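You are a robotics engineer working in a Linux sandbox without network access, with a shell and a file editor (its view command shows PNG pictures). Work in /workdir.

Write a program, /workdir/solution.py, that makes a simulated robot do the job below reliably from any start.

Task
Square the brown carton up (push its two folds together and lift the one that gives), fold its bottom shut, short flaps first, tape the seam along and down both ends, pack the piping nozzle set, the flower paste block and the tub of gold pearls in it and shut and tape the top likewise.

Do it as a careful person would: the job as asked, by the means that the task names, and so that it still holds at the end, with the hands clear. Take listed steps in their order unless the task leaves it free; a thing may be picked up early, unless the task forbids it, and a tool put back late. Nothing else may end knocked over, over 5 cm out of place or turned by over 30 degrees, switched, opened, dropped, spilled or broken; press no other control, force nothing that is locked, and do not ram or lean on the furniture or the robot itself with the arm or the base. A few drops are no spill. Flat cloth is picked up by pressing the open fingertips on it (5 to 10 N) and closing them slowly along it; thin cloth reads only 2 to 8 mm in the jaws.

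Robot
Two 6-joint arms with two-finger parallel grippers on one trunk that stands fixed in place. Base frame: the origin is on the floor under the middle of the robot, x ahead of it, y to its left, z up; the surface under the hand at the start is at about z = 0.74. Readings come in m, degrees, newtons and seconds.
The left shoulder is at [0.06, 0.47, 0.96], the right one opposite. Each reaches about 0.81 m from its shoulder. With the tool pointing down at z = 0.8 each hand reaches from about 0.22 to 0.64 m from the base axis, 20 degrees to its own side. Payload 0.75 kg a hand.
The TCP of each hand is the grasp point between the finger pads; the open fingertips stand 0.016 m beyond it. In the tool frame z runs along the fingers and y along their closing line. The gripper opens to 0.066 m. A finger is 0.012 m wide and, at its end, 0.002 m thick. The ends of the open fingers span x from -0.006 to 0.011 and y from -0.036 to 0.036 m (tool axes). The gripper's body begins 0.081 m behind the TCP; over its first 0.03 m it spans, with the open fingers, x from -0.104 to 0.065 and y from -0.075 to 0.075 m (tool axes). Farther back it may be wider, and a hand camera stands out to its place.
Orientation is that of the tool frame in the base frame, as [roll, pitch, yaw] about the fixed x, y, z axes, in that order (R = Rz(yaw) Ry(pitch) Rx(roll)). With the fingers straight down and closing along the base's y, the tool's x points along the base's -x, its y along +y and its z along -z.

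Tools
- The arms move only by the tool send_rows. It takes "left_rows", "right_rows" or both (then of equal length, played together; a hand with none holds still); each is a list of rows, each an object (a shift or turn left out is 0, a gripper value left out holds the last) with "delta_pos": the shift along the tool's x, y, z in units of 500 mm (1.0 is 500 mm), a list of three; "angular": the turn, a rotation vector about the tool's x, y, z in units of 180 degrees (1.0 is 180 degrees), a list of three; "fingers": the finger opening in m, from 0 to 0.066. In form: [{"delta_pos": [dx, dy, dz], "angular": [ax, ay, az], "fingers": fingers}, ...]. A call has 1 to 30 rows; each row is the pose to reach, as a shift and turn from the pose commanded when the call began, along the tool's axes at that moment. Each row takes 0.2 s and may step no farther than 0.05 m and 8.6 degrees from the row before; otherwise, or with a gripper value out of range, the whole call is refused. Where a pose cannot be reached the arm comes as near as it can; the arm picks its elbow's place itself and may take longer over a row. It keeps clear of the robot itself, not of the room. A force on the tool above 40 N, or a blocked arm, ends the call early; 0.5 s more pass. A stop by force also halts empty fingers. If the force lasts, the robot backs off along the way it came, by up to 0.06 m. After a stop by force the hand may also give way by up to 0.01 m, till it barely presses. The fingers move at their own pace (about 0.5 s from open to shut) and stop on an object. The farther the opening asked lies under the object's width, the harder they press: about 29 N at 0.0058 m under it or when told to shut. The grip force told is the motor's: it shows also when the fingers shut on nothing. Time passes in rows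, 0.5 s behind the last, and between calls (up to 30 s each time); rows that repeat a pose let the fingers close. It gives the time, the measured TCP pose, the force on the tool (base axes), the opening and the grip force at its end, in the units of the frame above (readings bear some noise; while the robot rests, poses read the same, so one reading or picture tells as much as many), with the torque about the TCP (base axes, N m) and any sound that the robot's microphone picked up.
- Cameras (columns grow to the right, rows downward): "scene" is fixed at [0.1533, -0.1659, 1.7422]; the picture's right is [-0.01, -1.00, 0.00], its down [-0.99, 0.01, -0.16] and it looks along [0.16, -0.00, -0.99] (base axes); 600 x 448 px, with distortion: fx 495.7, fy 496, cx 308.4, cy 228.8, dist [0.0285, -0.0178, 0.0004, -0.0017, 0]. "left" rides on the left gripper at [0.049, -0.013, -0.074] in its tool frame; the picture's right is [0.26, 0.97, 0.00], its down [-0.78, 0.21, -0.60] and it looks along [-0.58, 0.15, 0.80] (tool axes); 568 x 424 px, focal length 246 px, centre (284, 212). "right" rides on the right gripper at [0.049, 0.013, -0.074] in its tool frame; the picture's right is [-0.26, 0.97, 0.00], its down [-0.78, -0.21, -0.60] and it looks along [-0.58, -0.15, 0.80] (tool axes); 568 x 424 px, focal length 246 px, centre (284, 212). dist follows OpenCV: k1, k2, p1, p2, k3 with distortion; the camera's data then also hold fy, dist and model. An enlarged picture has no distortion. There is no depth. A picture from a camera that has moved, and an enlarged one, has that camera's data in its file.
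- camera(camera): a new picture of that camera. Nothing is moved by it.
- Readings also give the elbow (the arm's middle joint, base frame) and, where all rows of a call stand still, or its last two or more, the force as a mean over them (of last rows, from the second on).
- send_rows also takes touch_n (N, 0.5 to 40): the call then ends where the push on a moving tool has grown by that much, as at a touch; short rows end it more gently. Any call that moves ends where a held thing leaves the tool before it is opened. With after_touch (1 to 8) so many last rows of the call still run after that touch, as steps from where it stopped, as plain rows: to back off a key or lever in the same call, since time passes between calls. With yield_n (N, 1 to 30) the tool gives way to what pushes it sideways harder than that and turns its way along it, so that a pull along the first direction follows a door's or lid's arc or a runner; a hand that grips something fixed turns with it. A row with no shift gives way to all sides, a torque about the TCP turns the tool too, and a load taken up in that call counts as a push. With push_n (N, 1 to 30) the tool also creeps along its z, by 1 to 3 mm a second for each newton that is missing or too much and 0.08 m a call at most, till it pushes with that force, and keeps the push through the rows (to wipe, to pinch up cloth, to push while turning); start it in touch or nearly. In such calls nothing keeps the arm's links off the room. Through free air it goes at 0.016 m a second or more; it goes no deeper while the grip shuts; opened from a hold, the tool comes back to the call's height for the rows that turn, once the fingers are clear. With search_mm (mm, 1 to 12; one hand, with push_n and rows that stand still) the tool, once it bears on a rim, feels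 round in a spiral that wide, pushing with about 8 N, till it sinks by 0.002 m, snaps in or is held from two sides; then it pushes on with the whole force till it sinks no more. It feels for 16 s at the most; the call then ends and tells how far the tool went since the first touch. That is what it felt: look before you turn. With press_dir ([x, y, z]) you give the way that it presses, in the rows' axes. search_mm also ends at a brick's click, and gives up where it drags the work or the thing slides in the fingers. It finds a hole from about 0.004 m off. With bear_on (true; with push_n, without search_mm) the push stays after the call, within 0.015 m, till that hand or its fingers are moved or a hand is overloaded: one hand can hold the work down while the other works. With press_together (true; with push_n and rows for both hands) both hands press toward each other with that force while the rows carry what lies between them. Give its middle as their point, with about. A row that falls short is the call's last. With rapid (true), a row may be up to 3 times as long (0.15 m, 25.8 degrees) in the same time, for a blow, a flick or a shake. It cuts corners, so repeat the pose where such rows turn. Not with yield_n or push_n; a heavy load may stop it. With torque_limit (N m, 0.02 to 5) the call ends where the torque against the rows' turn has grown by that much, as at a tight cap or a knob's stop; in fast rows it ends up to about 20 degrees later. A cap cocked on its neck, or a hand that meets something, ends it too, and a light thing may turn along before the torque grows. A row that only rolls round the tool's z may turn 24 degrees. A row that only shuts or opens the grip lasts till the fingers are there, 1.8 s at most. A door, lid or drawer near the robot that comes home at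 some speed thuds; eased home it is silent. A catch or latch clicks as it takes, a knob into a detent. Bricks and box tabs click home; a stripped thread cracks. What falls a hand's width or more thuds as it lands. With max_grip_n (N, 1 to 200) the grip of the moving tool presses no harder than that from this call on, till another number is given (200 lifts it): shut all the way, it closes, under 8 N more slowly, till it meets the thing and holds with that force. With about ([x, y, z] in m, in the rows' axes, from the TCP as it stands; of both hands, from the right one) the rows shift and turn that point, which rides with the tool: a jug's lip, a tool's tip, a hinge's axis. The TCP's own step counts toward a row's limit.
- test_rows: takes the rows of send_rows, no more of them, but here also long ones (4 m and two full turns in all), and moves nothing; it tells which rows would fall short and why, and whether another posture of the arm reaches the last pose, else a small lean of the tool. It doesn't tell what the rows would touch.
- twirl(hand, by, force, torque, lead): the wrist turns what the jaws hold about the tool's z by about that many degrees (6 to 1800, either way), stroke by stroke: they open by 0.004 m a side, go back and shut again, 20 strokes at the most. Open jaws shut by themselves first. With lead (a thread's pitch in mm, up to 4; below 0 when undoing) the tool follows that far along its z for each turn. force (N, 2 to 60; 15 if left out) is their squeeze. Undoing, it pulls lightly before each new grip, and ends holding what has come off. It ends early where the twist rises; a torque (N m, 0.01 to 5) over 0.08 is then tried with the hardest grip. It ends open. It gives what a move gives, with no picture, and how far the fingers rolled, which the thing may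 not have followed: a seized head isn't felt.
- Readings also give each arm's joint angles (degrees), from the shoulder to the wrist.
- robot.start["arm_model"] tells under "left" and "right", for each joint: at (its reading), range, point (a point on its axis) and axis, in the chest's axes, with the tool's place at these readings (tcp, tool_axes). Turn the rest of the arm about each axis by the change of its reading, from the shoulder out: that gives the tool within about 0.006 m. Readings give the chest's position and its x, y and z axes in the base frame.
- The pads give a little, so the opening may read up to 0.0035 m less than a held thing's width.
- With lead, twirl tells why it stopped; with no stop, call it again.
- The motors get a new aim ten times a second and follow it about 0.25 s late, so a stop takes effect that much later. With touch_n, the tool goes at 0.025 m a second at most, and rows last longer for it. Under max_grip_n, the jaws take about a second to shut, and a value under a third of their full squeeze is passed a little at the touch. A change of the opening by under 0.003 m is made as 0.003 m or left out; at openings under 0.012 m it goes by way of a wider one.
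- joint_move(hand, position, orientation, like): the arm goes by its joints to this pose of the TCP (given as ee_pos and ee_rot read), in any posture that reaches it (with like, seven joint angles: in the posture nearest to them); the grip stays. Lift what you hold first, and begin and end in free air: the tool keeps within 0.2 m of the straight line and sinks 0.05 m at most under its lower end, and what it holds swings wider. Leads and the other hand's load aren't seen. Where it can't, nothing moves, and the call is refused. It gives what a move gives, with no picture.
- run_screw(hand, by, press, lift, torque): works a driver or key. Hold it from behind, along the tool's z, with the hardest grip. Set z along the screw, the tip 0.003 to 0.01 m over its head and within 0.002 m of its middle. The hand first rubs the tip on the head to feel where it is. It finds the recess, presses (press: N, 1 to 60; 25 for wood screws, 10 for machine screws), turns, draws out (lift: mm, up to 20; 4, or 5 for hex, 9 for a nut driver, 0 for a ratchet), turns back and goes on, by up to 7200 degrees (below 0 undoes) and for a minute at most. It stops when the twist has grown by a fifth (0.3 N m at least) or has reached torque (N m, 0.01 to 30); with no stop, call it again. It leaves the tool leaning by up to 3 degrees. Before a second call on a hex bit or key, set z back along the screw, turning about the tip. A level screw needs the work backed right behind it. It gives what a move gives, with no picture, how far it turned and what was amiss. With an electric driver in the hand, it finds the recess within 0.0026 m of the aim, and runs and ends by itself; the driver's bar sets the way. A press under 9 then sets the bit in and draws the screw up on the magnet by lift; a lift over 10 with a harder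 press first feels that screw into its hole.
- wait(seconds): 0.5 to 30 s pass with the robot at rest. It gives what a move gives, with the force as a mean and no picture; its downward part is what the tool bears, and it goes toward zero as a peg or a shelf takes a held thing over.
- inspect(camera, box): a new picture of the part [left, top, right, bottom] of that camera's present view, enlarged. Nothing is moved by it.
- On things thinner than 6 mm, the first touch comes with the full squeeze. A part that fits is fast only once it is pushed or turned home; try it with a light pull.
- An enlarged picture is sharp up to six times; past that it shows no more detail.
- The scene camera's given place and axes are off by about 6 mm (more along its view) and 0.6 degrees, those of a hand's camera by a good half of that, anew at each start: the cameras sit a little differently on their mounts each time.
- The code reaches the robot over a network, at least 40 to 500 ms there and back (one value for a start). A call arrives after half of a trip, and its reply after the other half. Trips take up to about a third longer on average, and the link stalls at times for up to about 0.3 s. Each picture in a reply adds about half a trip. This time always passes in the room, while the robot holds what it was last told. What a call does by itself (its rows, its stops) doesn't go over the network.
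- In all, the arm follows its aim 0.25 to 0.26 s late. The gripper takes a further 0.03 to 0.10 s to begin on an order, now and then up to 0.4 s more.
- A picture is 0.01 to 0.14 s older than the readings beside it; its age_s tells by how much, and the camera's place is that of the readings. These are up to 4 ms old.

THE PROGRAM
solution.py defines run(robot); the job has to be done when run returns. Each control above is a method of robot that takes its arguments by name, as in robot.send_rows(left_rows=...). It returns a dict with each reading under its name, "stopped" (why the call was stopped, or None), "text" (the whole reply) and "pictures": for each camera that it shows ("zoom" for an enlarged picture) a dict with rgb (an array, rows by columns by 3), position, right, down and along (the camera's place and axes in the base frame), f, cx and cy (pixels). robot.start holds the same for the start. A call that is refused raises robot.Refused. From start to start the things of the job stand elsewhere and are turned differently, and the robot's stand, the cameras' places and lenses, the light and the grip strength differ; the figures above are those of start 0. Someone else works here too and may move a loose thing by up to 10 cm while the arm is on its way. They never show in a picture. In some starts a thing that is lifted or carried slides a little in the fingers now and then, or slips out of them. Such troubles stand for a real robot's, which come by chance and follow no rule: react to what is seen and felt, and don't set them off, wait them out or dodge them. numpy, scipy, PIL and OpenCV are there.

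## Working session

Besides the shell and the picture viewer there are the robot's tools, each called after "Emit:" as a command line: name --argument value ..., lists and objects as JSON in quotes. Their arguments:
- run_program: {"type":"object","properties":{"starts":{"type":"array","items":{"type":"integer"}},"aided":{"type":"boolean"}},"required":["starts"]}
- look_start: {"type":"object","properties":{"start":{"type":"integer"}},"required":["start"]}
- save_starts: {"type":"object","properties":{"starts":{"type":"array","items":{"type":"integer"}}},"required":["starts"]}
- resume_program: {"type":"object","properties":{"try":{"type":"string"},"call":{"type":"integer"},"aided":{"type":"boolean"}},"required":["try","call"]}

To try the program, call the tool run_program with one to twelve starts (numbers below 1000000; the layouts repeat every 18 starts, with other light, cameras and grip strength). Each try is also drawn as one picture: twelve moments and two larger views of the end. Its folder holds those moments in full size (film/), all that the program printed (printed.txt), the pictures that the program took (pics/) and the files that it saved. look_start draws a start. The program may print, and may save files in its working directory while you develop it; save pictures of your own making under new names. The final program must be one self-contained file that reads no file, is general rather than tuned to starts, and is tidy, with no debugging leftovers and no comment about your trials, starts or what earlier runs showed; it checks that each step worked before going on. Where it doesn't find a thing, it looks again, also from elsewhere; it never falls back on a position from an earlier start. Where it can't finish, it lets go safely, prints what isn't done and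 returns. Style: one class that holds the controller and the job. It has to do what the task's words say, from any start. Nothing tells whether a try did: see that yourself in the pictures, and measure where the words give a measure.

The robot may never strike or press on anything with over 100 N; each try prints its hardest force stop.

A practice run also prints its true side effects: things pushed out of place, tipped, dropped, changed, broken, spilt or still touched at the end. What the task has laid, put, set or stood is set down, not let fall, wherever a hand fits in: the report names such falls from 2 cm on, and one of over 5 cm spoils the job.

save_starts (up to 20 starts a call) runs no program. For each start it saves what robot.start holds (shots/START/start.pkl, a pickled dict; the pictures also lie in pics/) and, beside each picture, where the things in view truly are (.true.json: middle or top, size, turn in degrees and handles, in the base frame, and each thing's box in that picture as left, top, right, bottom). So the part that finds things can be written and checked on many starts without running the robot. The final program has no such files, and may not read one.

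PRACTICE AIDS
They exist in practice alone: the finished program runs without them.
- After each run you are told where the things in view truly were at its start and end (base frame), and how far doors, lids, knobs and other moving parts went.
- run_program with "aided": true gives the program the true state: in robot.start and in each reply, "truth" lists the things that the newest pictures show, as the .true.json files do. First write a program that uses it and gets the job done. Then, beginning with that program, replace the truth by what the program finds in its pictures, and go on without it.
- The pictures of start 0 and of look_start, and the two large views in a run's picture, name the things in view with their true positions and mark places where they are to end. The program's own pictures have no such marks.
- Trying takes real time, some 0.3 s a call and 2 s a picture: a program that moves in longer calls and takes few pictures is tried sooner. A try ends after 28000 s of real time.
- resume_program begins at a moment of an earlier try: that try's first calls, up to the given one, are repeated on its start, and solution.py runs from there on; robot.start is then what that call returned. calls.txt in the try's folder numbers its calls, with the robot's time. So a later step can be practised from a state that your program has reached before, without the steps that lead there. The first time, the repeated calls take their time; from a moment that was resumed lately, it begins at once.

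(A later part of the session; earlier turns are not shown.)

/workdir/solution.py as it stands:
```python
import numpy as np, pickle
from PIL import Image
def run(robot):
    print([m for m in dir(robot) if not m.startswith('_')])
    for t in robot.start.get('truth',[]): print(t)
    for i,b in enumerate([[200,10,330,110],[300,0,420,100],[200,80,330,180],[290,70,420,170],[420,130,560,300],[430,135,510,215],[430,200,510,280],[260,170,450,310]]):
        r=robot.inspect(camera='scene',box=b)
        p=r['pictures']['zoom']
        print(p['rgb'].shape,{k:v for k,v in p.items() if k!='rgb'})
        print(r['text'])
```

Emit:
run_program --starts '[6]' --aided true

```text
start 6: the program ran to its end; ended at 1 s after 8 calls; force stops 0; side effects: none; picture: runs/002_start6/film.png
truly, at the start (base frame, m): piping nozzle set middle [0.331, 0.064, 0.76], turned 118.0 degrees; brown carton inside top [0.406, -0.133, 0.818], turned -91.0 degrees; flower paste block middle [0.442, 0.145, 0.757], turned -42.0 degrees; tub of gold pearls middle [0.561, 0.1, 0.772], turned -102.0 degrees; brown carton back bottom flap middle [0.358, -0.282, 0.751], turned to 0.0 degrees (shut 90.0, open 0.0); brown carton front bottom flap middle [0.362, -0.132, 0.742], turned to 0.0 degrees (shut 90.0, open 0.0); brown carton left bottom flap middle [0.367, -0.102, 0.748], turned to 0.0 degrees (shut 90.0, open 0.0); brown carton back wall middle [0.447, -0.284, 0.751], turned to 178.0 degrees (shut 90.0, open 0.0); brown carton left wall middle [0.452, -0.104, 0.748], turned to 2.0 degrees (shut 90.0, open 0.0); brown carton back top flap middle [0.536, -0.287, 0.751], turned to 0.0 degrees (shut 90.0, open 0.0); brown carton front top flap middle [0.54, -0.137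, 0.742], turned to 0.0 degrees (shut 90.0, open 0.0); brown carton left top flap middle [0.537, -0.107, 0.748], turned to 0.0 degrees (shut 90.0, open 0.0); red tape gun middle [0.456, -0.496, 0.769], turned 16.0 degrees; carton leaflet middle [0.758, -0.135, 0.873], turned -79.0 degrees
truly, at the end (base frame, m): brown carton middle [0.451, -0.134, 0.742], turned -91.0 degrees; piping nozzle set middle [0.331, 0.064, 0.76], turned 118.0 degrees; brown carton inside top [0.406, -0.133, 0.818], turned -91.0 degrees; flower paste block middle [0.442, 0.145, 0.757], turned -42.0 degrees; tub of gold pearls middle [0.561, 0.1, 0.772], turned -102.0 degrees; brown carton back bottom flap middle [0.358, -0.282, 0.751], turned to 0.0 degrees (shut 90.0, open 0.0); brown carton front bottom flap middle [0.362, -0.132, 0.742], turned to 0.0 degrees (shut 90.0, open 0.0); brown carton left bottom flap middle [0.367, -0.102, 0.748], turned to 0.0 degrees (shut 90.0, open 0.0); brown carton back wall middle [0.447, -0.284, 0.751], turned to 178.0 degrees (shut 90.0, open 0.0); brown carton left wall middle [0.452, -0.104, 0.748], turned to 2.0 degrees (shut 90.0, open 0.0); brown carton back top flap middle [0.536, -0.287, 0.751], turned to 0.0 degrees (shut 90.0, open 0.0); brown carton front top flap middle [0.54, -0.137, 0.742], turned to 0.0 degrees (shut 90.0, open 0.0); brown carton left top flap middle [0.537, -0.107, 0.748], turned to 0.0 degrees (shut 90.0, open 0.0); red tape gun middle [0.456, -0.496, 0.769], turned 16.0 degrees; carton leaflet middle [0.758, -0.135, 0.873], turned -79.0 degrees
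truly, parts that move: brown carton back bottom flap turns from 90 (shut) to 0 (open) degrees: 0 at the start, 0 to 0 on the way, 0 at the end; brown carton front bottom flap turns from 90 (shut) to 0 (open) degrees: 0 at the start, 0 to 0 on the way, 0 at the end; brown carton left bottom flap turns from 90 (shut) to 0 (open) degrees: 0 at the start, 0 to 0 on the way, 0 at the end; brown carton back wall turns from 90 (shut) to 0 (open) degrees: 178 at the start, 178 to 178 on the way, 178 at the end; brown carton left wall turns from 90 (shut) to 0 (open) degrees: 2 at the start, 2 to 2 on the way, 2 at the end; brown carton back top flap turns from 90 (shut) to 0 (open) degrees: 0 at the start, 0 to 0 on the way, 0 at the end; brown carton front top flap turns from 90 (shut) to 0 (open) degrees: 0 at the start, 0 to 0 on the way, 0 at the end; brown carton left top flap turns from 90 (shut) to 0 (open) degrees: 0 at the start, 0 to 0 on the way, 0 at the end
ntre': [0.758, -0.135, 0.873], 'size': [0.42, 0.193, 0.265], 'yaw': -79.0, 'tilt': 0, 'foot_top_z': [0.74, 1.005]}
(447, 600, 3) {'position': array([ 0.1039, -0.086 ,  2.0445]), 'right': array([-0.096 , -0.9954,  0.    ]), 'down': array([-0.9548,  0.0921, -0.2826]), 'along': array([ 0.2813, -0.0271, -0.9592]), 'f': 2706.9, 'cx': 493.9, 'cy': 978.4, 'age_s': 0.111}
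4.49 times; it has an f, cx and cy of its own
(447, 600, 3) {'position': array([ 0.1039, -0.086 ,  2.0445]), 'right': array([-0.096 , -0.9954,  0.    ]), 'down': array([-0.9548,  0.0921, -0.2826]), 'along': array([ 0.2813, -0.0271, -0.9592]), 'f': 2711.3, 'cx': 67.9, 'cy': 1024.8, 'age_s': 0.115}
4.50 times; it has an f, cx and cy of its own
(447, 600, 3) {'position': array([ 0.1039, -0.086 ,  2.0445]), 'right': array([-0.096 , -0.9954,  0.    ]), 'down': array([-0.9548,  0.0921, -0.2826]), 'along': array([ 0.2813, -0.0271, -0.9592]), 'f': 2698.0, 'cx': 493.5, 'cy': 664.4, 'age_s': 0.131}
4.47 times; it has an f, cx and cy of its own
(447, 600, 3) {'position': array([ 0.1039, -0.086 ,  2.0445]), 'right': array([-0.096 , -0.9954,  0.    ]), 'down': array([-0.9548,  0.0921, -0.2826]), 'along': array([ 0.2813, -0.0271, -0.9592]), 'f': 2702.4, 'cx': 91.1, 'cy': 710.1, 'age_s': 0.125}
4.48 times; it has an f, cx and cy of its own
(447, 600, 3) {'position': array([ 0.1039, -0.086 ,  2.0445]), 'right': array([-0.096 , -0.9954,  0.    ]), 'down': array([-0.9548,  0.0921, -0.2826]), 'along': array([ 0.2813, -0.0271, -0.9592]), 'f': 1587.4, 'cx': -177.4, 'cy': 259.6, 'age_s': 0.119}
2.63 times; it has an f, cx and cy of its own
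(447, 600, 3) {'position': array([ 0.1039, -0.086 ,  2.0445]), 'right': array([-0.096 , -0.9954,  0.    ]), 'down': array([-0.9548,  0.0921, -0.2826]), 'along': array([ 0.2813, -0.0271, -0.9592]), 'f': 3372.5, 'cx': -603.1, 'cy': 523.8, 'age_s': 0.126}
5.59 times; it has an f, cx and cy of its own
(447, 600, 3) {'position': array([ 0.1039, -0.086 ,  2.0445]), 'right': array([-0.096 , -0.9954,  0.    ]), 'down': array([-0.9548,  0.0921, -0.2826]), 'along': array([ 0.2813, -0.0271, -0.9592]), 'f': 3372.5, 'cx': -603.1, 'cy': 160.8, 'age_s': 0.13}
5.59 times; it has an f, cx and cy of its own
(447, 600, 3) {'position': array([ 0.1039, -0.086 ,  2.0445]), 'right': array([-0.096 , -0.9954,  0.    ]), 'down': array([-0.9548,  0.0921, -0.2826]), 'along': array([ 0.2813, -0.0271, -0.9592]), 'f': 1905.6, 'cx': 152.7, 'cy': 188.0, 'age_s': 0.113}
3.16 times; it has an f, cx and cy of its own
```

```bash
cd /workdir; ls -R runs/002_start6 | head -60; head -c 1500 runs/002_start6/printed.txt; cat runs/002_start6/calls.txt; cat > tools/mont.py <<'EOF'
import sys
from PIL import Image, ImageDraw
out=sys.argv[1]; n=int(sys.argv[2]); sc=float(sys.argv[3]); fs=sys.argv[4:]
ims=[Image.open(f).convert('RGB') for f in fs]
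ims=[i.resize((int(i.width*sc),int(i.height*sc)),Image.LANCZOS) for i in ims]
w=max(i.width for i in ims);h=max(i.height for i in ims)
M=Image.new('RGB',(w*n,h*((len(ims)+n-1)//n)))
for k,i in enumerate(ims):
    ImageDraw.Draw(i).text((3,3),fs[k].split('/')[-1],fill=(255,255,0))
    M.paste(i,(w*(k%n),h*(k//n)))
M.save(out)
EOF
python3 tools/mont.py out/m.png 2 1 runs/002_start6/pics/*zoom*.png
```

```text
runs/002_start6:
calls.txt
film
film.png
pics
printed.txt
solution.py

runs/002_start6/film:
00_0s.png
01_0s.png
02_0s.png
03_0s.png
04_0s.png
05_0s.png
06_1s.png
07_1s.png
08_1s.png
09_1s.png
10_1s.png
11_1s.png

runs/002_start6/pics:
000_left.json
000_left.png
000_right.json
000_right.png
000_scene.json
000_scene.png
001_zoom.json
001_zoom.png
002_zoom.json
002_zoom.png
003_zoom.json
003_zoom.png
004_zoom.json
004_zoom.png
005_zoom.json
005_zoom.png
006_zoom.json
006_zoom.png
007_zoom.json
007_zoom.png
008_zoom.json
008_zoom.png
['Refused', 'start']
{'name': 'piping nozzle set', 'centre': [0.331, 0.064, 0.76], 'size': [0.09, 0.052, 0.04], 'yaw': 118.0, 'tilt': 0, 'foot_top_z': [0.74, 0.78]}
{'name': 'brown carton inside', 'top': [0.406, -0.133, 0.818], 'size': [0.198, 0.138], 'yaw': -91.0}
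{'name': 'flower paste block', 'centre': [0.442, 0.145, 0.757], 'size': [0.085, 0.05, 0.034], 'yaw': -42.0, 'tilt': 0, 'foot_top_z': [0.74, 0.774]}
{'name': 'tub of gold pearls', 'centre': [0.561, 0.1, 0.772], 'size': [0.048, 0.048, 0.064], 'yaw': -102.0, 'tilt': 0, 'foot_top_z': [0.74, 0.804]}
{'name': 'brown carton back bottom flap', 'centre': [0.358, -0.282, 0.751], 'handles': [[0.328, -0.315, 0.751]], 'moves': 'turns', 'axis': [-0.03, -1.0, 0.0], 'pivot': [0.397, -0.283, 0.751], 'now': 0.0, 'shut_open': [90.0, 0.0]}
{'name': 'brown carton front bottom flap', 'centre': [0.362, -0.132, 0.742], 'handles': [[0.333, -0.097, 0.742]], 'moves': 'turns', 'axis': [0.03, 1.0, 0.0], 'pivot': [0.4, -0.133, 0.742], 'now': 0.0, 'shut_open': [90.0, 0.0]}
{'name': 'brown carton left bottom flap', 'centre': [0.367, -0.102, 0.748], 'handles': [[0.337, -0.125, 0.749]], 'moves': 'turns', 'axis': [-0.03, -1.0, 0.03], 'pivot': [0.405, -0.103, 0.748], 'now': 0.0, 'shut_open': [90.0, 0.0]}
{'name': 'brown carton back wall', 'centre': [0.447, -0.284, 0.751], 'moves': 'turns', 'axis': [-1.0, 0.03, 0.0], 'pivot': [0.445, -0.389, 0.749], 'now': 178.0, 'shut_open': [90.0, 0.0]}
{'name': 'brown carton left wall', 'centre': [0.452, -0.104, 0.1 0.1 s inspect
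2 0.2 s inspect
3 0.4 s inspect
4 0.6 s inspect
5 0.7 s inspect
6 0.8 s inspect
7 1.0 s inspect
8 1.2 s inspect
```

View /workdir/out/m.png

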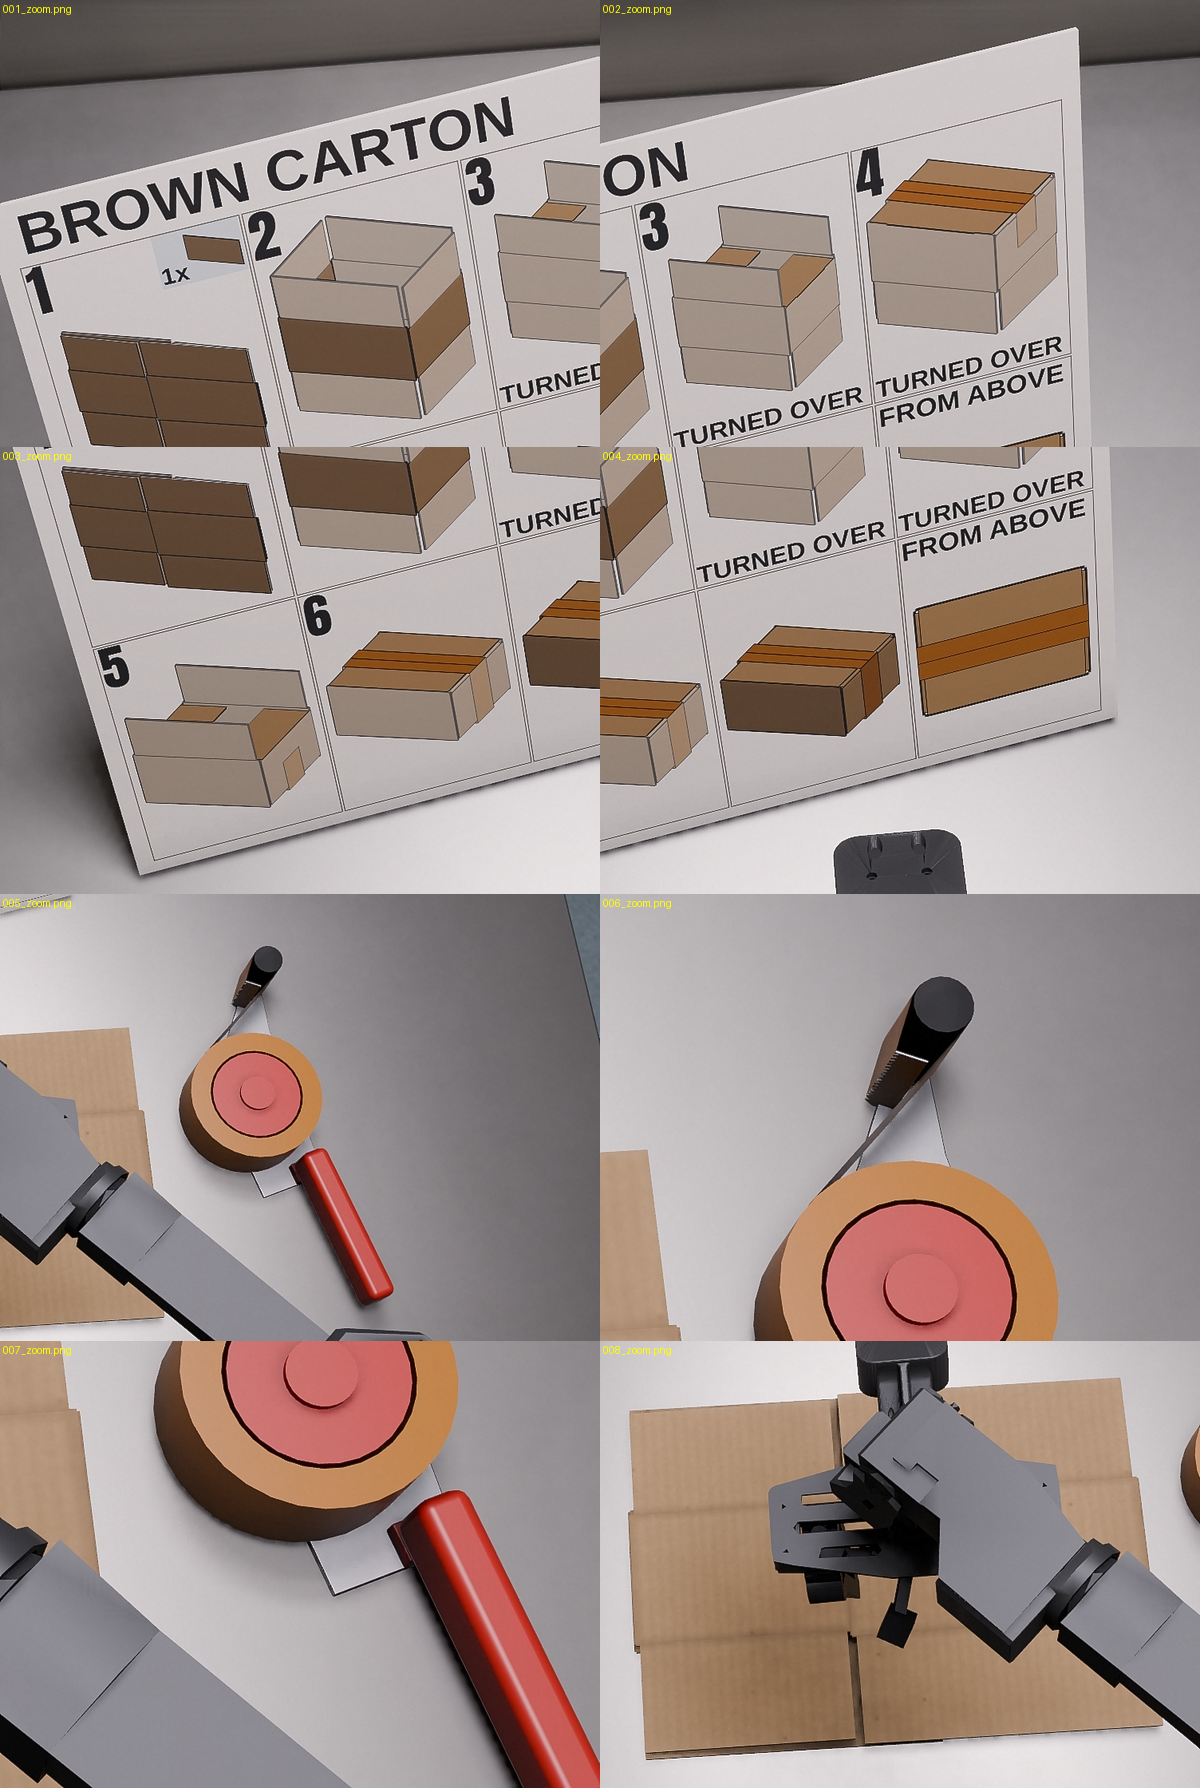

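View /workdir/runs/002_start6/film.png

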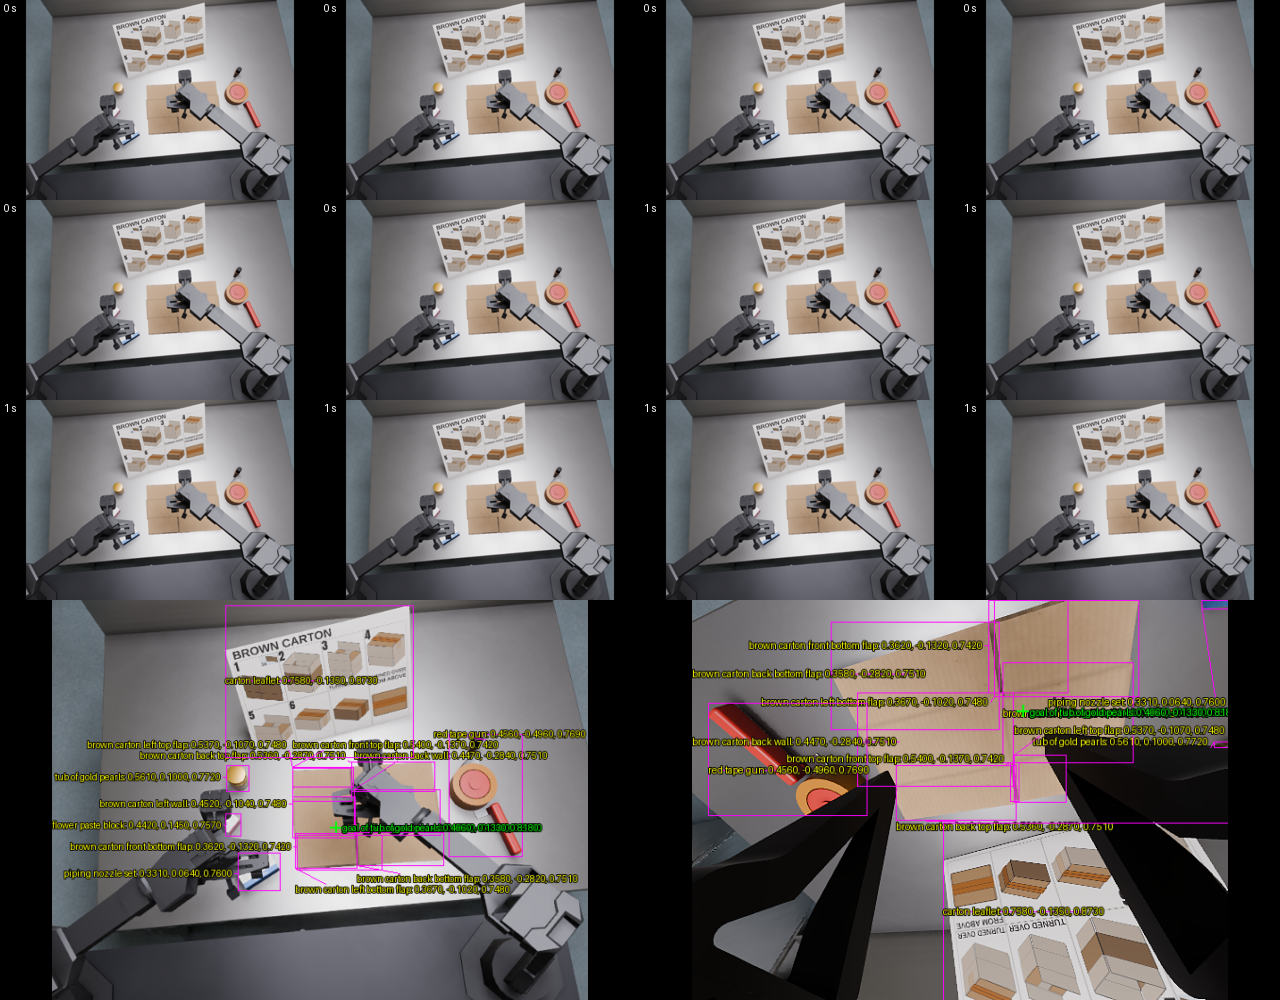

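```bash
cd /workdir; which gcc g++ cc clang; python3 -c "
import cv2,scipy,numpy;print(cv2.__version__,scipy.__version__,numpy.__version__)"; ls $(python3 -c "import numpy,os;print(os.path.dirname(os.path.dirname(numpy.__file__)))")
cat > tools/base0.py <<'EOF'
import numpy as np, pickle, time
from scipy.spatial.transform import Rotation as Rot, Slerp
np.set_printoptions(precision=4,suppress=True)
def rpy(a): return Rot.from_euler('xyz',a,degrees=True).as_matrix()
def rv(axis,deg): return Rot.from_rotvec(np.radians(deg)*np.array(axis,float)/np.linalg.norm(axis)).as_matrix()
DOWN=np.diag([-1.,1,-1])
class B:
    def __init__(s,robot):
        s.r=robot; s.last=robot.start
        s.cmd={h:s.pose(h) for h in('left','right')}
    def pose(s,h): return np.array(s.last[h+'_ee_pos']),rpy(s.last[h+'_ee_rot'])
    def rows(s,h,path,f=None):
        p0,R0=s.cmd[h]; out=[]
        for p,R in path:
            d={'delta_pos':(R0.T@(p-p0)/0.5).tolist(),'angular':(Rot.from_matrix(R0.T@R).as_rotvec()/np.pi).tolist()}
            if f is not None: d['fingers']=f
            out.append(d)
        return out
    def move(s,h,p,R=None,f=None,step=0.03,astep=7,hold=0,**kw):
        p0,R0=s.cmd[h]; R=R0 if R is None else R; p=np.array(p,float)
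        w=Rot.from_matrix(R0.T@R).as_rotvec()
        n=int(max(1,np.ceil(np.linalg.norm(p-p0)/step),np.ceil(np.degrees(np.linalg.norm(w))/astep)))
        path=[(p0+(p-p0)*k/n,R0@Rot.from_rotvec(w*k/n).as_matrix()) for k in range(1,n+1)]+[(p,R)]*hold
        for i in range(0,len(path),30):
            c=path[i:i+30]
            s.last=s.r.send_rows(**{h+'_rows':s.rows(h,c,f)},**kw)
            s.cmd[h]=c[-1]
            if s.last['stopped']: print('STOP',s.last['stopped']); break
        s.rep(h)
    def rep(s,h):
        p,R=s.pose(h); pc,Rc=s.cmd[h]
        print(h,'t',s.last['clock'],'p',p,'err mm',np.round((p-pc)*1e3,1),'deg',np.round(np.degrees(Rot.from_matrix(R@Rc.T).as_rotvec()),1),'F',s.last[h+'_contact_force'],'op',s.last[h+'_opening'],'q',s.last[h+'_joint angles'])
EOF
cat tools/base0.py > solution.py; cat >> solution.py <<'EOF'
def run(robot):
    b=B(robot)
    t=time.time()
    b.move('right',[0.45,-0.45,0.95],DOWN)
    print(time.time()-t, b.last['text'], list(b.last.keys()), list(b.last['pictures'].keys()))
    b.move('left',[0.35,0.3,0.95],DOWN)
    print(time.time()-t)
    robot.camera(camera='scene')
    print(time.time()-t)
    b.move('right',[0.55,-0.42,0.86],rv([0,0,1],-60)@DOWN)
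    robot.camera(camera='right')
    robot.inspect(camera='right',box=[150,50,420,250])
    b.move('right',[0.56,-0.42,0.82],rv([0,0,1],-90)@rv([0,1,0],-25)@DOWN)
    robot.camera(camera='right')
    robot.inspect(camera='right',box=[150,50,420,250])
    b.move('right',[0.45,-0.3,1.0],DOWN)
    b.move('right',[0.45,-0.1,1.0],rv([1,0,0],80)@DOWN)
    robot.camera(camera='scene')
    robot.inspect(camera='scene',box=[230,120,430,270])
    robot.camera(camera='right')
    b.move('right',[0.45,-0.1,1.0],rv([1,0,0],80)@DOWN@rv([0,0,1],90))
    robot.inspect(camera='scene',box=[230,120,430,270])
    robot.camera(camera='right')
    print(robot.test_rows(right_rows=[{'delta_pos':[0,0,1.]}]))
    print(robot.joint_move(hand='right',position=[0.4,-0.3,1.0],orientation=[180,0,180]))
EOF
```

```text
4.12.0 1.16.1 2.3.5
OpenGL
PIL
__pycache__
absl
absl_py-2.2.2.dist-info
etils
etils-1.12.0.dist-info
fsspec
fsspec-2024.12.0.dist-info
glfw
glfw-2.10.0.dist-info
importlib_resources
importlib_resources-6.4.4.dist-info
mujoco
mujoco-3.10.0.dist-info
mujoco.libs
numpy
numpy-2.3.5.dist-info
numpy.libs
pillow-12.3.0.dist-info
pillow.libs
pyopengl-3.1.10.dist-info
scipy
scipy-1.16.1.dist-info
scipy.libs
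typing_extensions-4.15.0.dist-info
typing_extensions.py
zipp
zipp-3.21.0.dist-infowhich: no gcc in (/usr/local/sbin:/usr/local/bin:/usr/sbin:/usr/bin:/sbin:/bin)
which: no g++ in (/usr/local/sbin:/usr/local/bin:/usr/sbin:/usr/bin:/sbin:/bin)
which: no cc in (/usr/local/sbin:/usr/local/bin:/usr/sbin:/usr/bin:/sbin:/bin)
which: no clang in (/usr/local/sbin:/usr/local/bin:/usr/sbin:/usr/bin:/sbin:/bin)
```

Emit:
run_program --starts '[6]'

```text
start 6: the program ran to its end; ended at 23 s after 19 calls; force stops 0; side effects: none; picture: runs/003_start6/film.png
truly, at the start (base frame, m): piping nozzle set middle [0.331, 0.064, 0.76], turned 118.0 degrees; brown carton inside top [0.406, -0.133, 0.818], turned -91.0 degrees; flower paste block middle [0.442, 0.145, 0.757], turned -42.0 degrees; tub of gold pearls middle [0.561, 0.1, 0.772], turned -102.0 degrees; brown carton back bottom flap middle [0.358, -0.282, 0.751], turned to 0.0 degrees (shut 90.0, open 0.0); brown carton front bottom flap middle [0.362, -0.132, 0.742], turned to 0.0 degrees (shut 90.0, open 0.0); brown carton left bottom flap middle [0.367, -0.102, 0.748], turned to 0.0 degrees (shut 90.0, open 0.0); brown carton back wall middle [0.447, -0.284, 0.751], turned to 178.0 degrees (shut 90.0, open 0.0); brown carton left wall middle [0.452, -0.104, 0.748], turned to 2.0 degrees (shut 90.0, open 0.0); brown carton back top flap middle [0.536, -0.287, 0.751], turned to 0.0 degrees (shut 90.0, open 0.0); brown carton front top flap middle [0.54, -0.137, 0.742], turned to 0.0 degrees (shut 90.0, open 0.0); brown carton left top flap middle [0.537, -0.107, 0.748], turned to 0.0 degrees (shut 90.0, open 0.0); red tape gun middle [0.456, -0.496, 0.769], turned 16.0 degrees; carton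 leaflet middle [0.758, -0.135, 0.873], turned -79.0 degrees
truly, at the end (base frame, m): brown carton middle [0.451, -0.134, 0.742], turned -91.0 degrees; piping nozzle set middle [0.331, 0.064, 0.76], turned 118.0 degrees; brown carton inside top [0.406, -0.133, 0.818], turned -91.0 degrees; flower paste block middle [0.442, 0.145, 0.757], turned -42.0 degrees; tub of gold pearls middle [0.561, 0.1, 0.772], turned -102.0 degrees; brown carton back bottom flap middle [0.358, -0.282, 0.751], turned to 0.0 degrees (shut 90.0, open 0.0); brown carton back wall middle [0.447, -0.284, 0.751], turned to 178.0 degrees (shut 90.0, open 0.0); brown carton back top flap middle [0.536, -0.287, 0.751], turned to 0.0 degrees (shut 90.0, open 0.0); red tape gun middle [0.456, -0.496, 0.769], turned 16.0 degrees; brown carton front bottom flap middle [0.362, -0.132, 0.742], turned to 0.0 degrees (shut 90.0, open 0.0); brown carton left bottom flap middle [0.367, -0.102, 0.748], turned to 0.0 degrees (shut 90.0, open 0.0); brown carton left wall middle [0.452, -0.104, 0.748], turned to 2.0 degrees (shut 90.0, open 0.0); brown carton front top flap middle [0.54, -0.137, 0.742], turned to 0.0 degrees (shut 90.0, open 0.0); brown carton left top flap middle [0.537, -0.107, 0.748], turned to 0.0 degrees (shut 90.0, open 0.0); carton leaflet middle [0.758, -0.135, 0.873], turned -79.0 degrees
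truly, parts that move: brown carton back bottom flap turns from 90 (shut) to 0 (open) degrees: 0 at the start, 0 to 0 on the way, 0 at the end; brown carton front bottom flap turns from 90 (shut) to 0 (open) degrees: 0 at the start, 0 to 0 on the way, 0 at the end; brown carton left bottom flap turns from 90 (shut) to 0 (open) degrees: 0 at the start, 0 to 0 on the way, 0 at the end; brown carton back wall turns from 90 (shut) to 0 (open) degrees: 178 at the start, 178 to 178 on the way, 178 at the end; brown carton left wall turns from 90 (shut) to 0 (open) degrees: 2 at the start, 2 to 2 on the way, 2 at the end; brown carton back top flap turns from 90 (shut) to 0 (open) degrees: 0 at the start, 0 to 0 on the way, 0 at the end; brown carton front top flap turns from 90 (shut) to 0 (open) degrees: 0 at the start, 0 to 0 on the way, 0 at the end; brown carton left top flap turns from 90 (shut) to 0 (open) degrees: 0 at the start, 0 to 0 on the way, 0 at the end
1.3  2.1  0.9] deg [ 0.9  0.2 -0.2] F [-9.6, -2.7, 1.5] op 0.0661 q [15.0, 43.3, 0.0, 73.4, -24.4, 71.8, 114.6]
right t 13.4 p [ 0.4502 -0.2996  0.9896] err mm [  0.2   0.4 -10.4] deg [-0.5  1.3 -0.2] F [0.7, 0.4, -4.2] op 0.0661 q [23.5, 14.8, 0.0, 83.9, 0.1, 82.7, 23.7]
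right t 16.4 p [ 0.451  -0.0997  1.0038] err mm [1.  0.3 3.8] deg [-0.2 -0.8  0.2] F [-0.1, 0.3, 2.2] op 0.0661 q [23.9, 24.8, 0.0, 99.3, 94.8, 64.6, -33.9]
right t 20.1 p [ 0.4505 -0.0998  1.0017] err mm [0.5 0.2 1.7] deg [ 0.  -0.1  0.1] F [-2.2, 0.0, 0.9] op 0.0661 q [23.9, 24.9, 0.0, 99.7, 95.4, 64.7, 56.1]
{'stopped': None, 'text': 'right hand would fall short: row 1 (row 1: joint 2 at its end (1 is at the shoulder); short by 0.213 m and 0.0 degrees; no clear posture reaches the last pose from here)', 'right hand would fall short': 'row 1 (row 1: joint 2 at its end (1 is at the shoulder); short by 0.213 m and 0.0 degrees; no clear posture reaches the last pose from here)', 'pictures': {}}
{'stopped': None, 'text': 'clock: 23.1\nleft_ee_pos: [0.348, 0.2993, 0.9467]\nleft_ee_rot: [-179.6, -0.5, 180.0]\nleft_contact_force: [2.4, -1.5, 0.5]\nleft_wrist_torque: [0.05, 0.03, 0.05]\nleft_opening: 0.0661\nleft_finger_force: 0.0\nleft_joint angles: [30.3, -0.3, 0.0, 112.5, 0.6, 68.0, 30.0]\nleft_elbow: [0.11, 0.4409, 1.2601]\nright_ee_pos: [0.3976, -0.3012, 0.9846]\nright_ee_rot: [-179.1, -2.3, 179.5]\nright_contact_force: [0.3, 0.0, -4.1]\nright_wrist_torque: [0.17, -0.11, 0.01]\nright_opening: 0.0661\nright_finger_force: 0.1\nright_joint angles: [26.4, 6.6, 0.0, 96.3, 0.2, 79.7, 26.8]\nright_elbow: [0.1441, -0.428, 1.2511]\nchest position: [-0.0001, -0.0001, 0.96]\nchest axes: [[1.0, 0.0, 0.0], [0.0, 1.0, 0.0], [0.0, 0.0, 1.0]]', 'clock': 23.1, 'left_ee_pos': [0.348, 0.2993, 0.9467], 'left_ee_rot': [-179.6, -0.5, 180.0], 'left_contact_force': [2.4, -1.5, 0.5], 'left_wrist_torque': [0.05, 0.03, 0.05], 'left_opening': 0.0661, 'left_finger_force': 0.0, 'left_joint angles': [30.3, -0.3, 0.0, 112.5, 0.6, 68.0, 30.0], 'left_elbow': [0.11, 0.4409, 1.2601], 'right_ee_pos': [0.3976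, -0.3012, 0.9846], 'right_ee_rot': [-179.1, -2.3, 179.5], 'right_contact_force': [0.3, 0.0, -4.1], 'right_wrist_torque': [0.17, -0.11, 0.01], 'right_opening': 0.0661, 'right_finger_force': 0.1, 'right_joint angles': [26.4, 6.6, 0.0, 96.3, 0.2, 79.7, 26.8], 'right_elbow': [0.1441, -0.428, 1.2511], 'chest position': [-0.0001, -0.0001, 0.96], 'chest axes': [[1.0, 0.0, 0.0], [0.0, 1.0, 0.0], [0.0, 0.0, 1.0]], 'pictures': {}}
```

```bash
cd /workdir; head -c 2600 runs/003_start6/printed.txt; echo; ls runs/003_start6/pics/*.png; python3 tools/mont.py out/m.png 3 1 $(ls runs/003_start6/pics/*.png | grep -v 000_)
```

```text
right t 2.6 p [ 0.4459 -0.4483  0.9488] err mm [-4.1  1.7 -1.2] deg [ 0.3  0.5 -0.1] F [-6.0, -0.3, -0.9] op 0.0661 q [3.0, 8.8, 0.0, 100.4, 0.3, 71.3, 3.0]
2.802729606628418 clock: 2.6
left_ee_pos: [0.279, 0.0739, 1.0773]
left_ee_rot: [179.2, -0.5, 179.8]
left_contact_force: [-1.2, 3.2, -1.4]
left_wrist_torque: [-0.01, -0.08, -0.01]
left_opening: 0.0661
left_finger_force: 0.0
left_joint angles: [61.0, 20.7, 0.0, 58.3, 0.1, 102.0, 60.8]
left_elbow: [0.138, 0.3288, 1.2201]
right_ee_pos: [0.4459, -0.4483, 0.9488]
right_ee_rot: [179.7, -0.5, 179.9]
right_contact_force: [-6.0, -0.3, -0.9]
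right_wrist_torque: [-0.07, 0.19, 0.0]
right_opening: 0.0661
right_finger_force: 0.0
right_joint angles: [3.0, 8.8, 0.0, 100.4, 0.3, 71.3, 3.0]
right_elbow: [0.1649, -0.464, 1.247]
right joints allow a turn about the tool's z of: [170.0, -170.0]
chest position: [-0.0001, -0.0001, 0.96]
chest axes: [[1.0, 0.0, 0.0], [0.0, 1.0, 0.0], [0.0, 0.0, 1.0]] ['stopped', 'text', 'clock', 'left_ee_pos', 'left_ee_rot', 'left_contact_force', 'left_wrist_torque', 'left_opening', 'left_finger_force', 'left_joint angles', 'left_elbow', 'right_ee_pos', 'right_ee_rot', 'right_contact_force', 'right_wrist_torque', 'right_opening', 'right_finger_force', 'right_joint angles', 'right_elbow', "right joints allow a turn about the tool's z of", 'chest position', 'chest axes', 'pictures'] []
left t 5.0 p [0.3495 0.2986 0.9463] err mm [-0.5 -1.4 -3.7] deg [-0.   0.7  0.1] F [6.2, -3.3, 0.0] op 0.0661 q [30.4, 0.3, 0.0, 112.0, 0.5, 68.3, 30.3]
5.483908414840698
7.5472681522369385
right t 7.5 p [ 0.5474 -0.4195  0.8593] err mm [-2.6  0.5 -0.7] deg [0.6 0.4 0.1] F [-8.7, -0.6, -0.5] op 0.0661 q [5.6, 33.5, 0.0, 79.7, 0.8, 67.1, 65.2]
right t 9.7 p [ 0.5587 -0.4179  0.8209] err mm [-1.3  2.1  0.9] deg [ 0.9  0.2 -0.2] F [-9.6, -2.7, 1.5] op 0.0661 q [15.0, 43.3, 0.0, 73.4, -24.4, 71.8, 114.6]
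right t 13.4 p [ 0.4502 -0.2996  0.9896] err mm [  0.2   0.4 -10.4] deg [-0.5  1.3 -0.2] F [0.7, 0.4, -4.2] op 0.0661 q [23.5, 14.8, 0.0, 83.9, 0.1, 82.7, 23.7]
right t 16.4 p [ 0.451  -0.0997  1.0038] err mm [1.  0.3 3.8] deg [-0.2 -0.8  0.2] F [-0.1, 0.3, 2.2] op 0.0661 q [23.9, 24.8, 0.0, 99.3, 94.8, 64.6, -33.9]
right t 20.1 p [ 0.4505 -0.0998  1.0017] err mm [0.5 0.2 1.7] deg [ 0.  -0.1  0.1] F [-2.2, 0.0, 0.9] op 0.0661 q [23.9, 24.9, 0.0, 99.7, 95.4, 64.7, 56.1]
{'stopped': None, 'text': 'right hand would fall short: row 1 (row 1: joint 2 at its end (1 is at the shoulder); short by 0.213 m and 0.0 degrees; no clear posture reaches the last pose from here)', 'right hand would fall short': 'row 1 (row 1: joint 2
runs/003_start6/pics/000_left.png
runs/003_start6/pics/000_right.png
runs/003_start6/pics/000_scene.png
runs/003_start6/pics/003_scene.png
runs/003_start6/pics/005_right.png
runs/003_start6/pics/006_zoom.png
runs/003_start6/pics/008_right.png
runs/003_start6/pics/009_zoom.png
runs/003_start6/pics/013_scene.png
runs/003_start6/pics/014_zoom.png
runs/003_start6/pics/015_right.png
runs/003_start6/pics/017_zoom.png
runs/003_start6/pics/018_right.png
```

View /workdir/out/m.png

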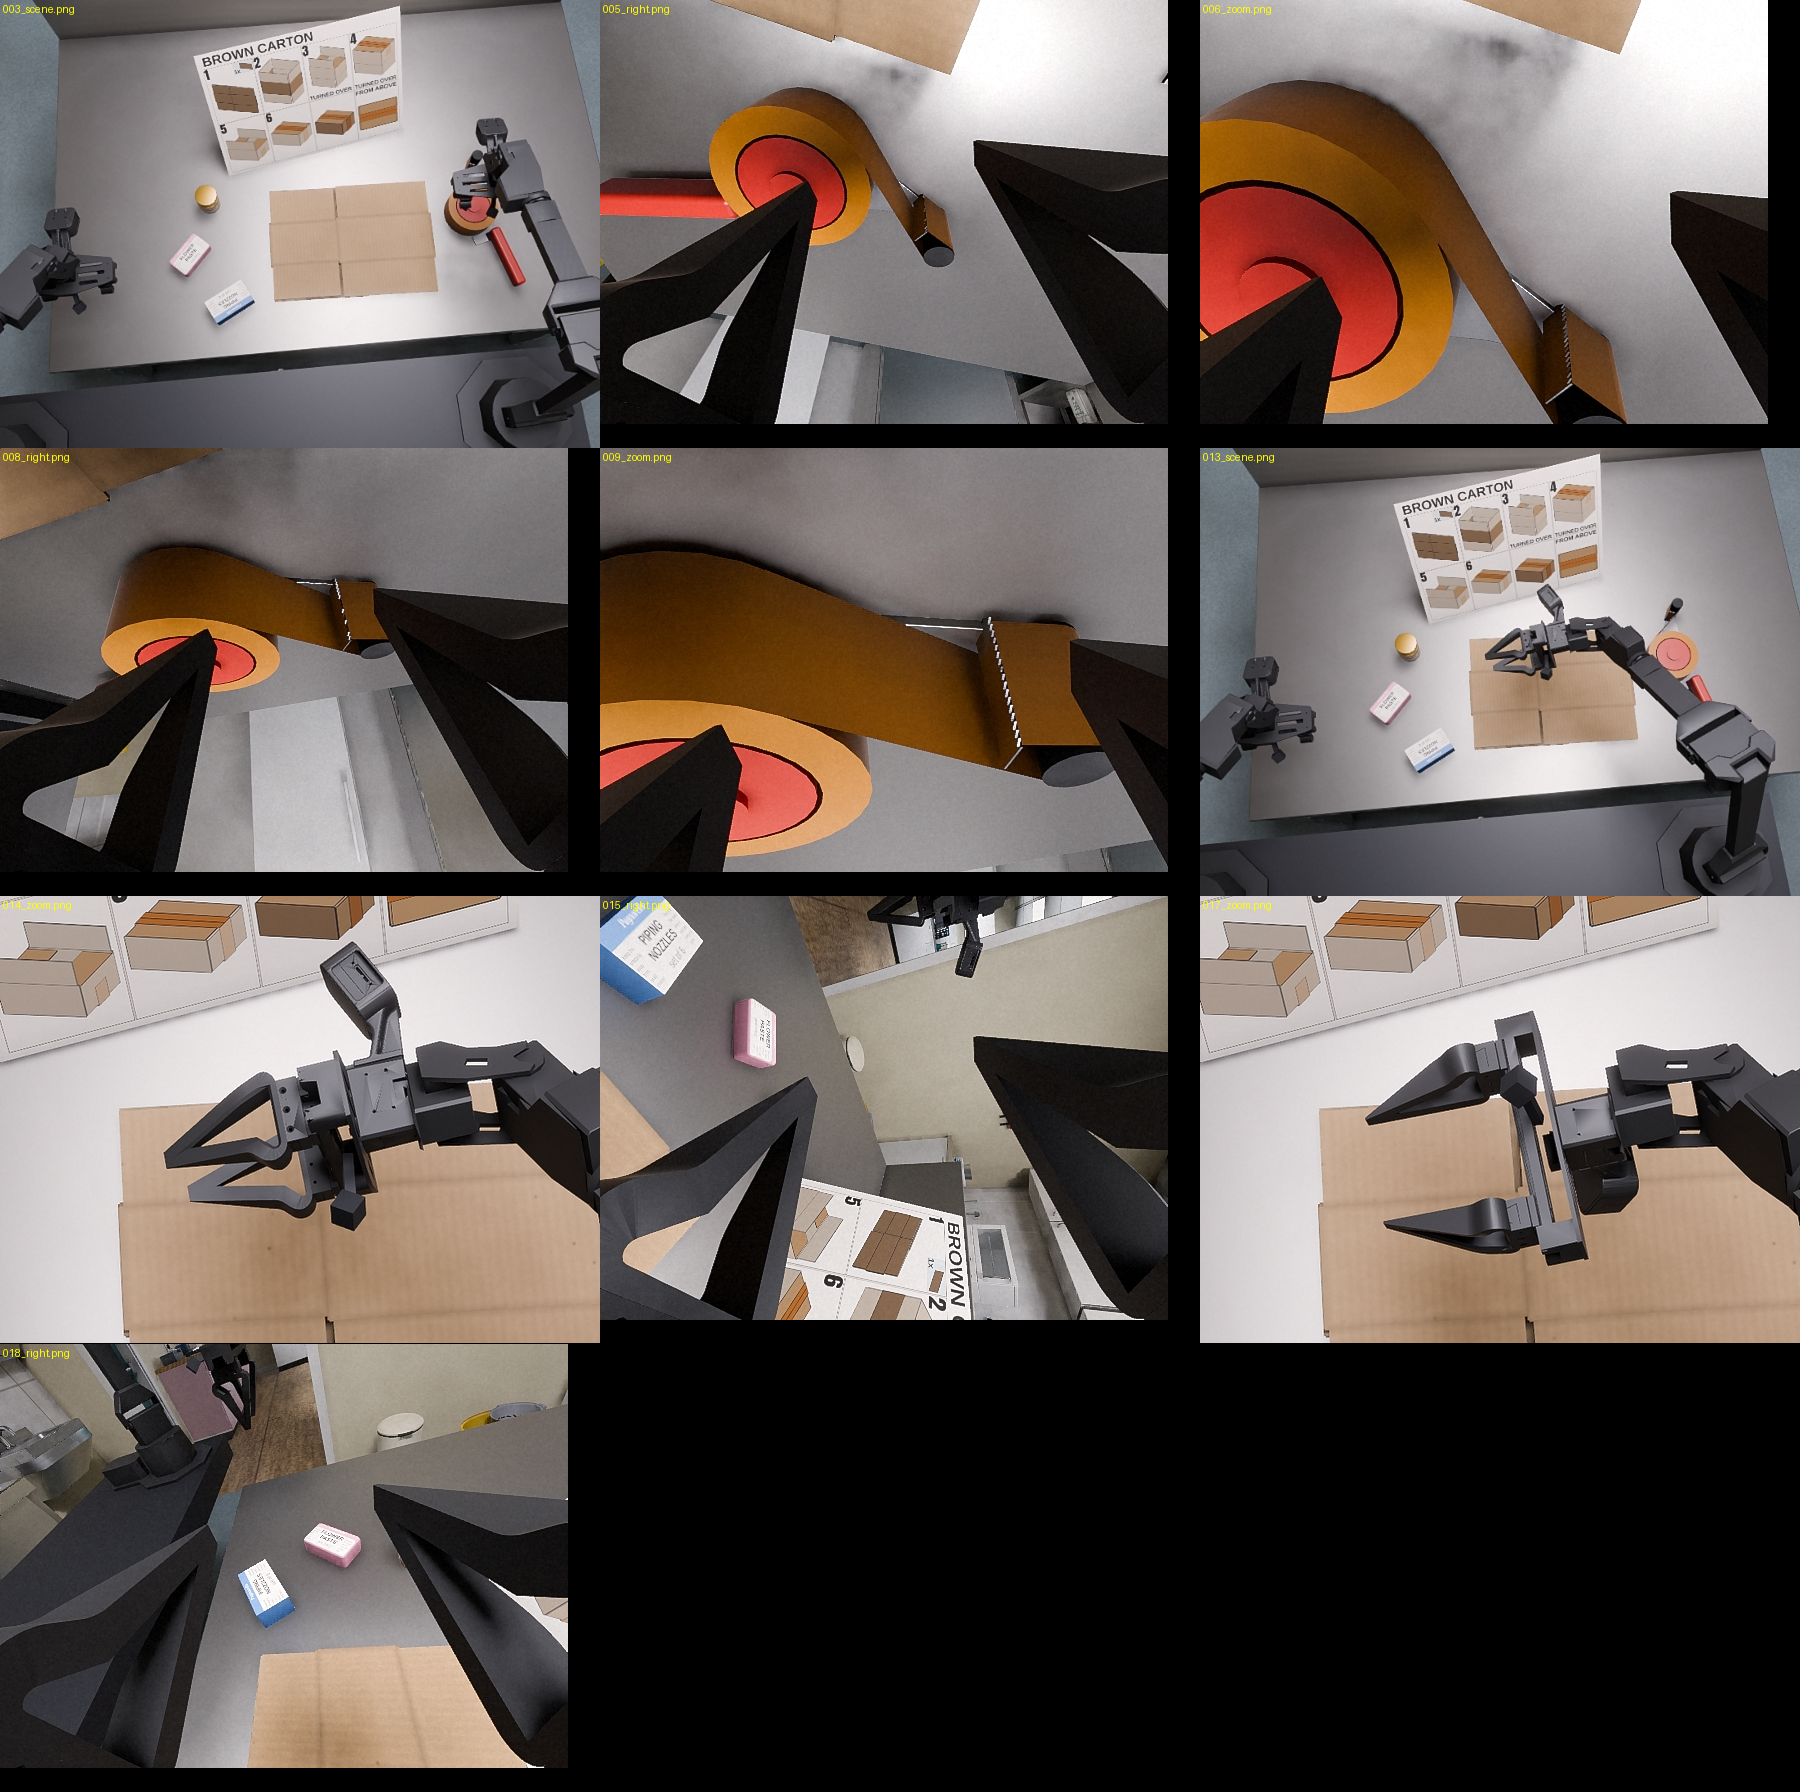

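```bash
cd /workdir; cat > tools/vis.py <<'EOF'
import numpy as np, json, cv2
from PIL import Image
from scipy.spatial.transform import Rotation as Rot
def load(path):
    c=json.load(open(path.replace('.png','.json'))); c['rgb']=np.array(Image.open(path).convert('RGB')); return c
def proj(c,P):
    d=np.asarray(P,float)-np.array(c['position']); z=d@np.array(c['along']); x=d@np.array(c['right'])/z; y=d@np.array(c['down'])/z
    if 'dist' in c:
        k1,k2,p1,p2,k3=c['dist']; r=x*x+y*y; g=1+k1*r+k2*r*r+k3*r**3
        x,y=x*g+2*p1*x*y+p2*(r+2*x*x),y*g+p1*(r+2*y*y)+2*p2*x*y
    return np.stack([c['f']*x+c['cx'],c.get('fy',c['f'])*y+c['cy']],-1)
def rect(c,o,ex,ey,xr,yr,res=0.0005,grid=0.02):
    xs=np.arange(xr[0],xr[1],res); ys=np.arange(yr[1],yr[0],-res)
    X,Y=np.meshgrid(xs,ys); P=np.array(o)+X[...,None]*np.array(ex)+Y[...,None]*np.array(ey)
    uv=proj(c,P).astype(np.float32)
    im=cv2.remap(c['rgb'],uv[...,0],uv[...,1],cv2.INTER_CUBIC)
    if grid:
        ov=im.copy()
        for g in np.arange(np.ceil(xr[0]/grid)*grid,xr[1],grid):
            u=int(round((g-xr[0])/res)); cv2.line(ov,(u,0),(u,im.shape[0]),(0,255,0),1); cv2.putText(ov,str(int(round(g*1000))),(u+1,10),0,0.35,(0,0,255),1); cv2.putText(im,str(int(round(g*1000))),(u+1,10),0,0.35,(0,0,255),1)
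        for g in np.arange(np.ceil(yr[0]/grid)*grid,yr[1],grid):
            v=int(round((yr[1]-g)/res)); cv2.line(ov,(0,v),(im.shape[1],v),(0,255,0),1); cv2.putText(ov,str(int(round(g*1000))),(0,v-1),0,0.35,(0,0,255),1); cv2.putText(im,str(int(round(g*1000))),(0,v-1),0,0.35,(0,0,255),1)
        im=cv2.addWeighted(im,0.7,ov,0.3,0)
    return im
EOF
python3 - <<'EOF'
import sys; sys.path.insert(0,'tools')
from vis import *
c=load('runs/002_start6/pics/005_zoom.png')
a=np.radians(16); ex=[np.cos(a),np.sin(a),0]; ey=[-np.sin(a),np.cos(a),0]
i1=rect(c,[0.456,-0.496,0.797],ex,ey,(-0.18,0.18),(-0.08,0.08),0.0004)
i2=rect(c,[0.456,-0.496,0.742],ex,ey,(-0.18,0.18),(-0.08,0.08),0.0004)
def rv(axis,deg): return Rot.from_rotvec(np.radians(deg)*np.array(axis,float)).as_matrix()
R=rv([1,0,0],80)@np.diag([-1.,1,-1])
c=load('runs/003_start6/pics/014_zoom.png')
i3=rect(c,[0.451,-0.0997,1.0038],-R[:,2],-R[:,0],(-0.04,0.32),(-0.09,0.15),0.0004)
R=R@rv([0,0,1],90)
c=load('runs/003_start6/pics/017_zoom.png')
i4=rect(c,[0.4505,-0.0998,1.0017],-R[:,2],R[:,1],(-0.04,0.32),(-0.1,0.1),0.0004)
A=np.vstack([i1,i2]);B=np.vstack([i3,i4]);h=max(len(A),len(B))
A=np.pad(A,((0,h-len(A)),(0,0),(0,0)));B=np.pad(B,((0,h-len(B)),(0,0),(0,0)))
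Image.fromarray(np.hstack([A,B])).save('out/m.png')
EOF
```

```text
(no output)
```

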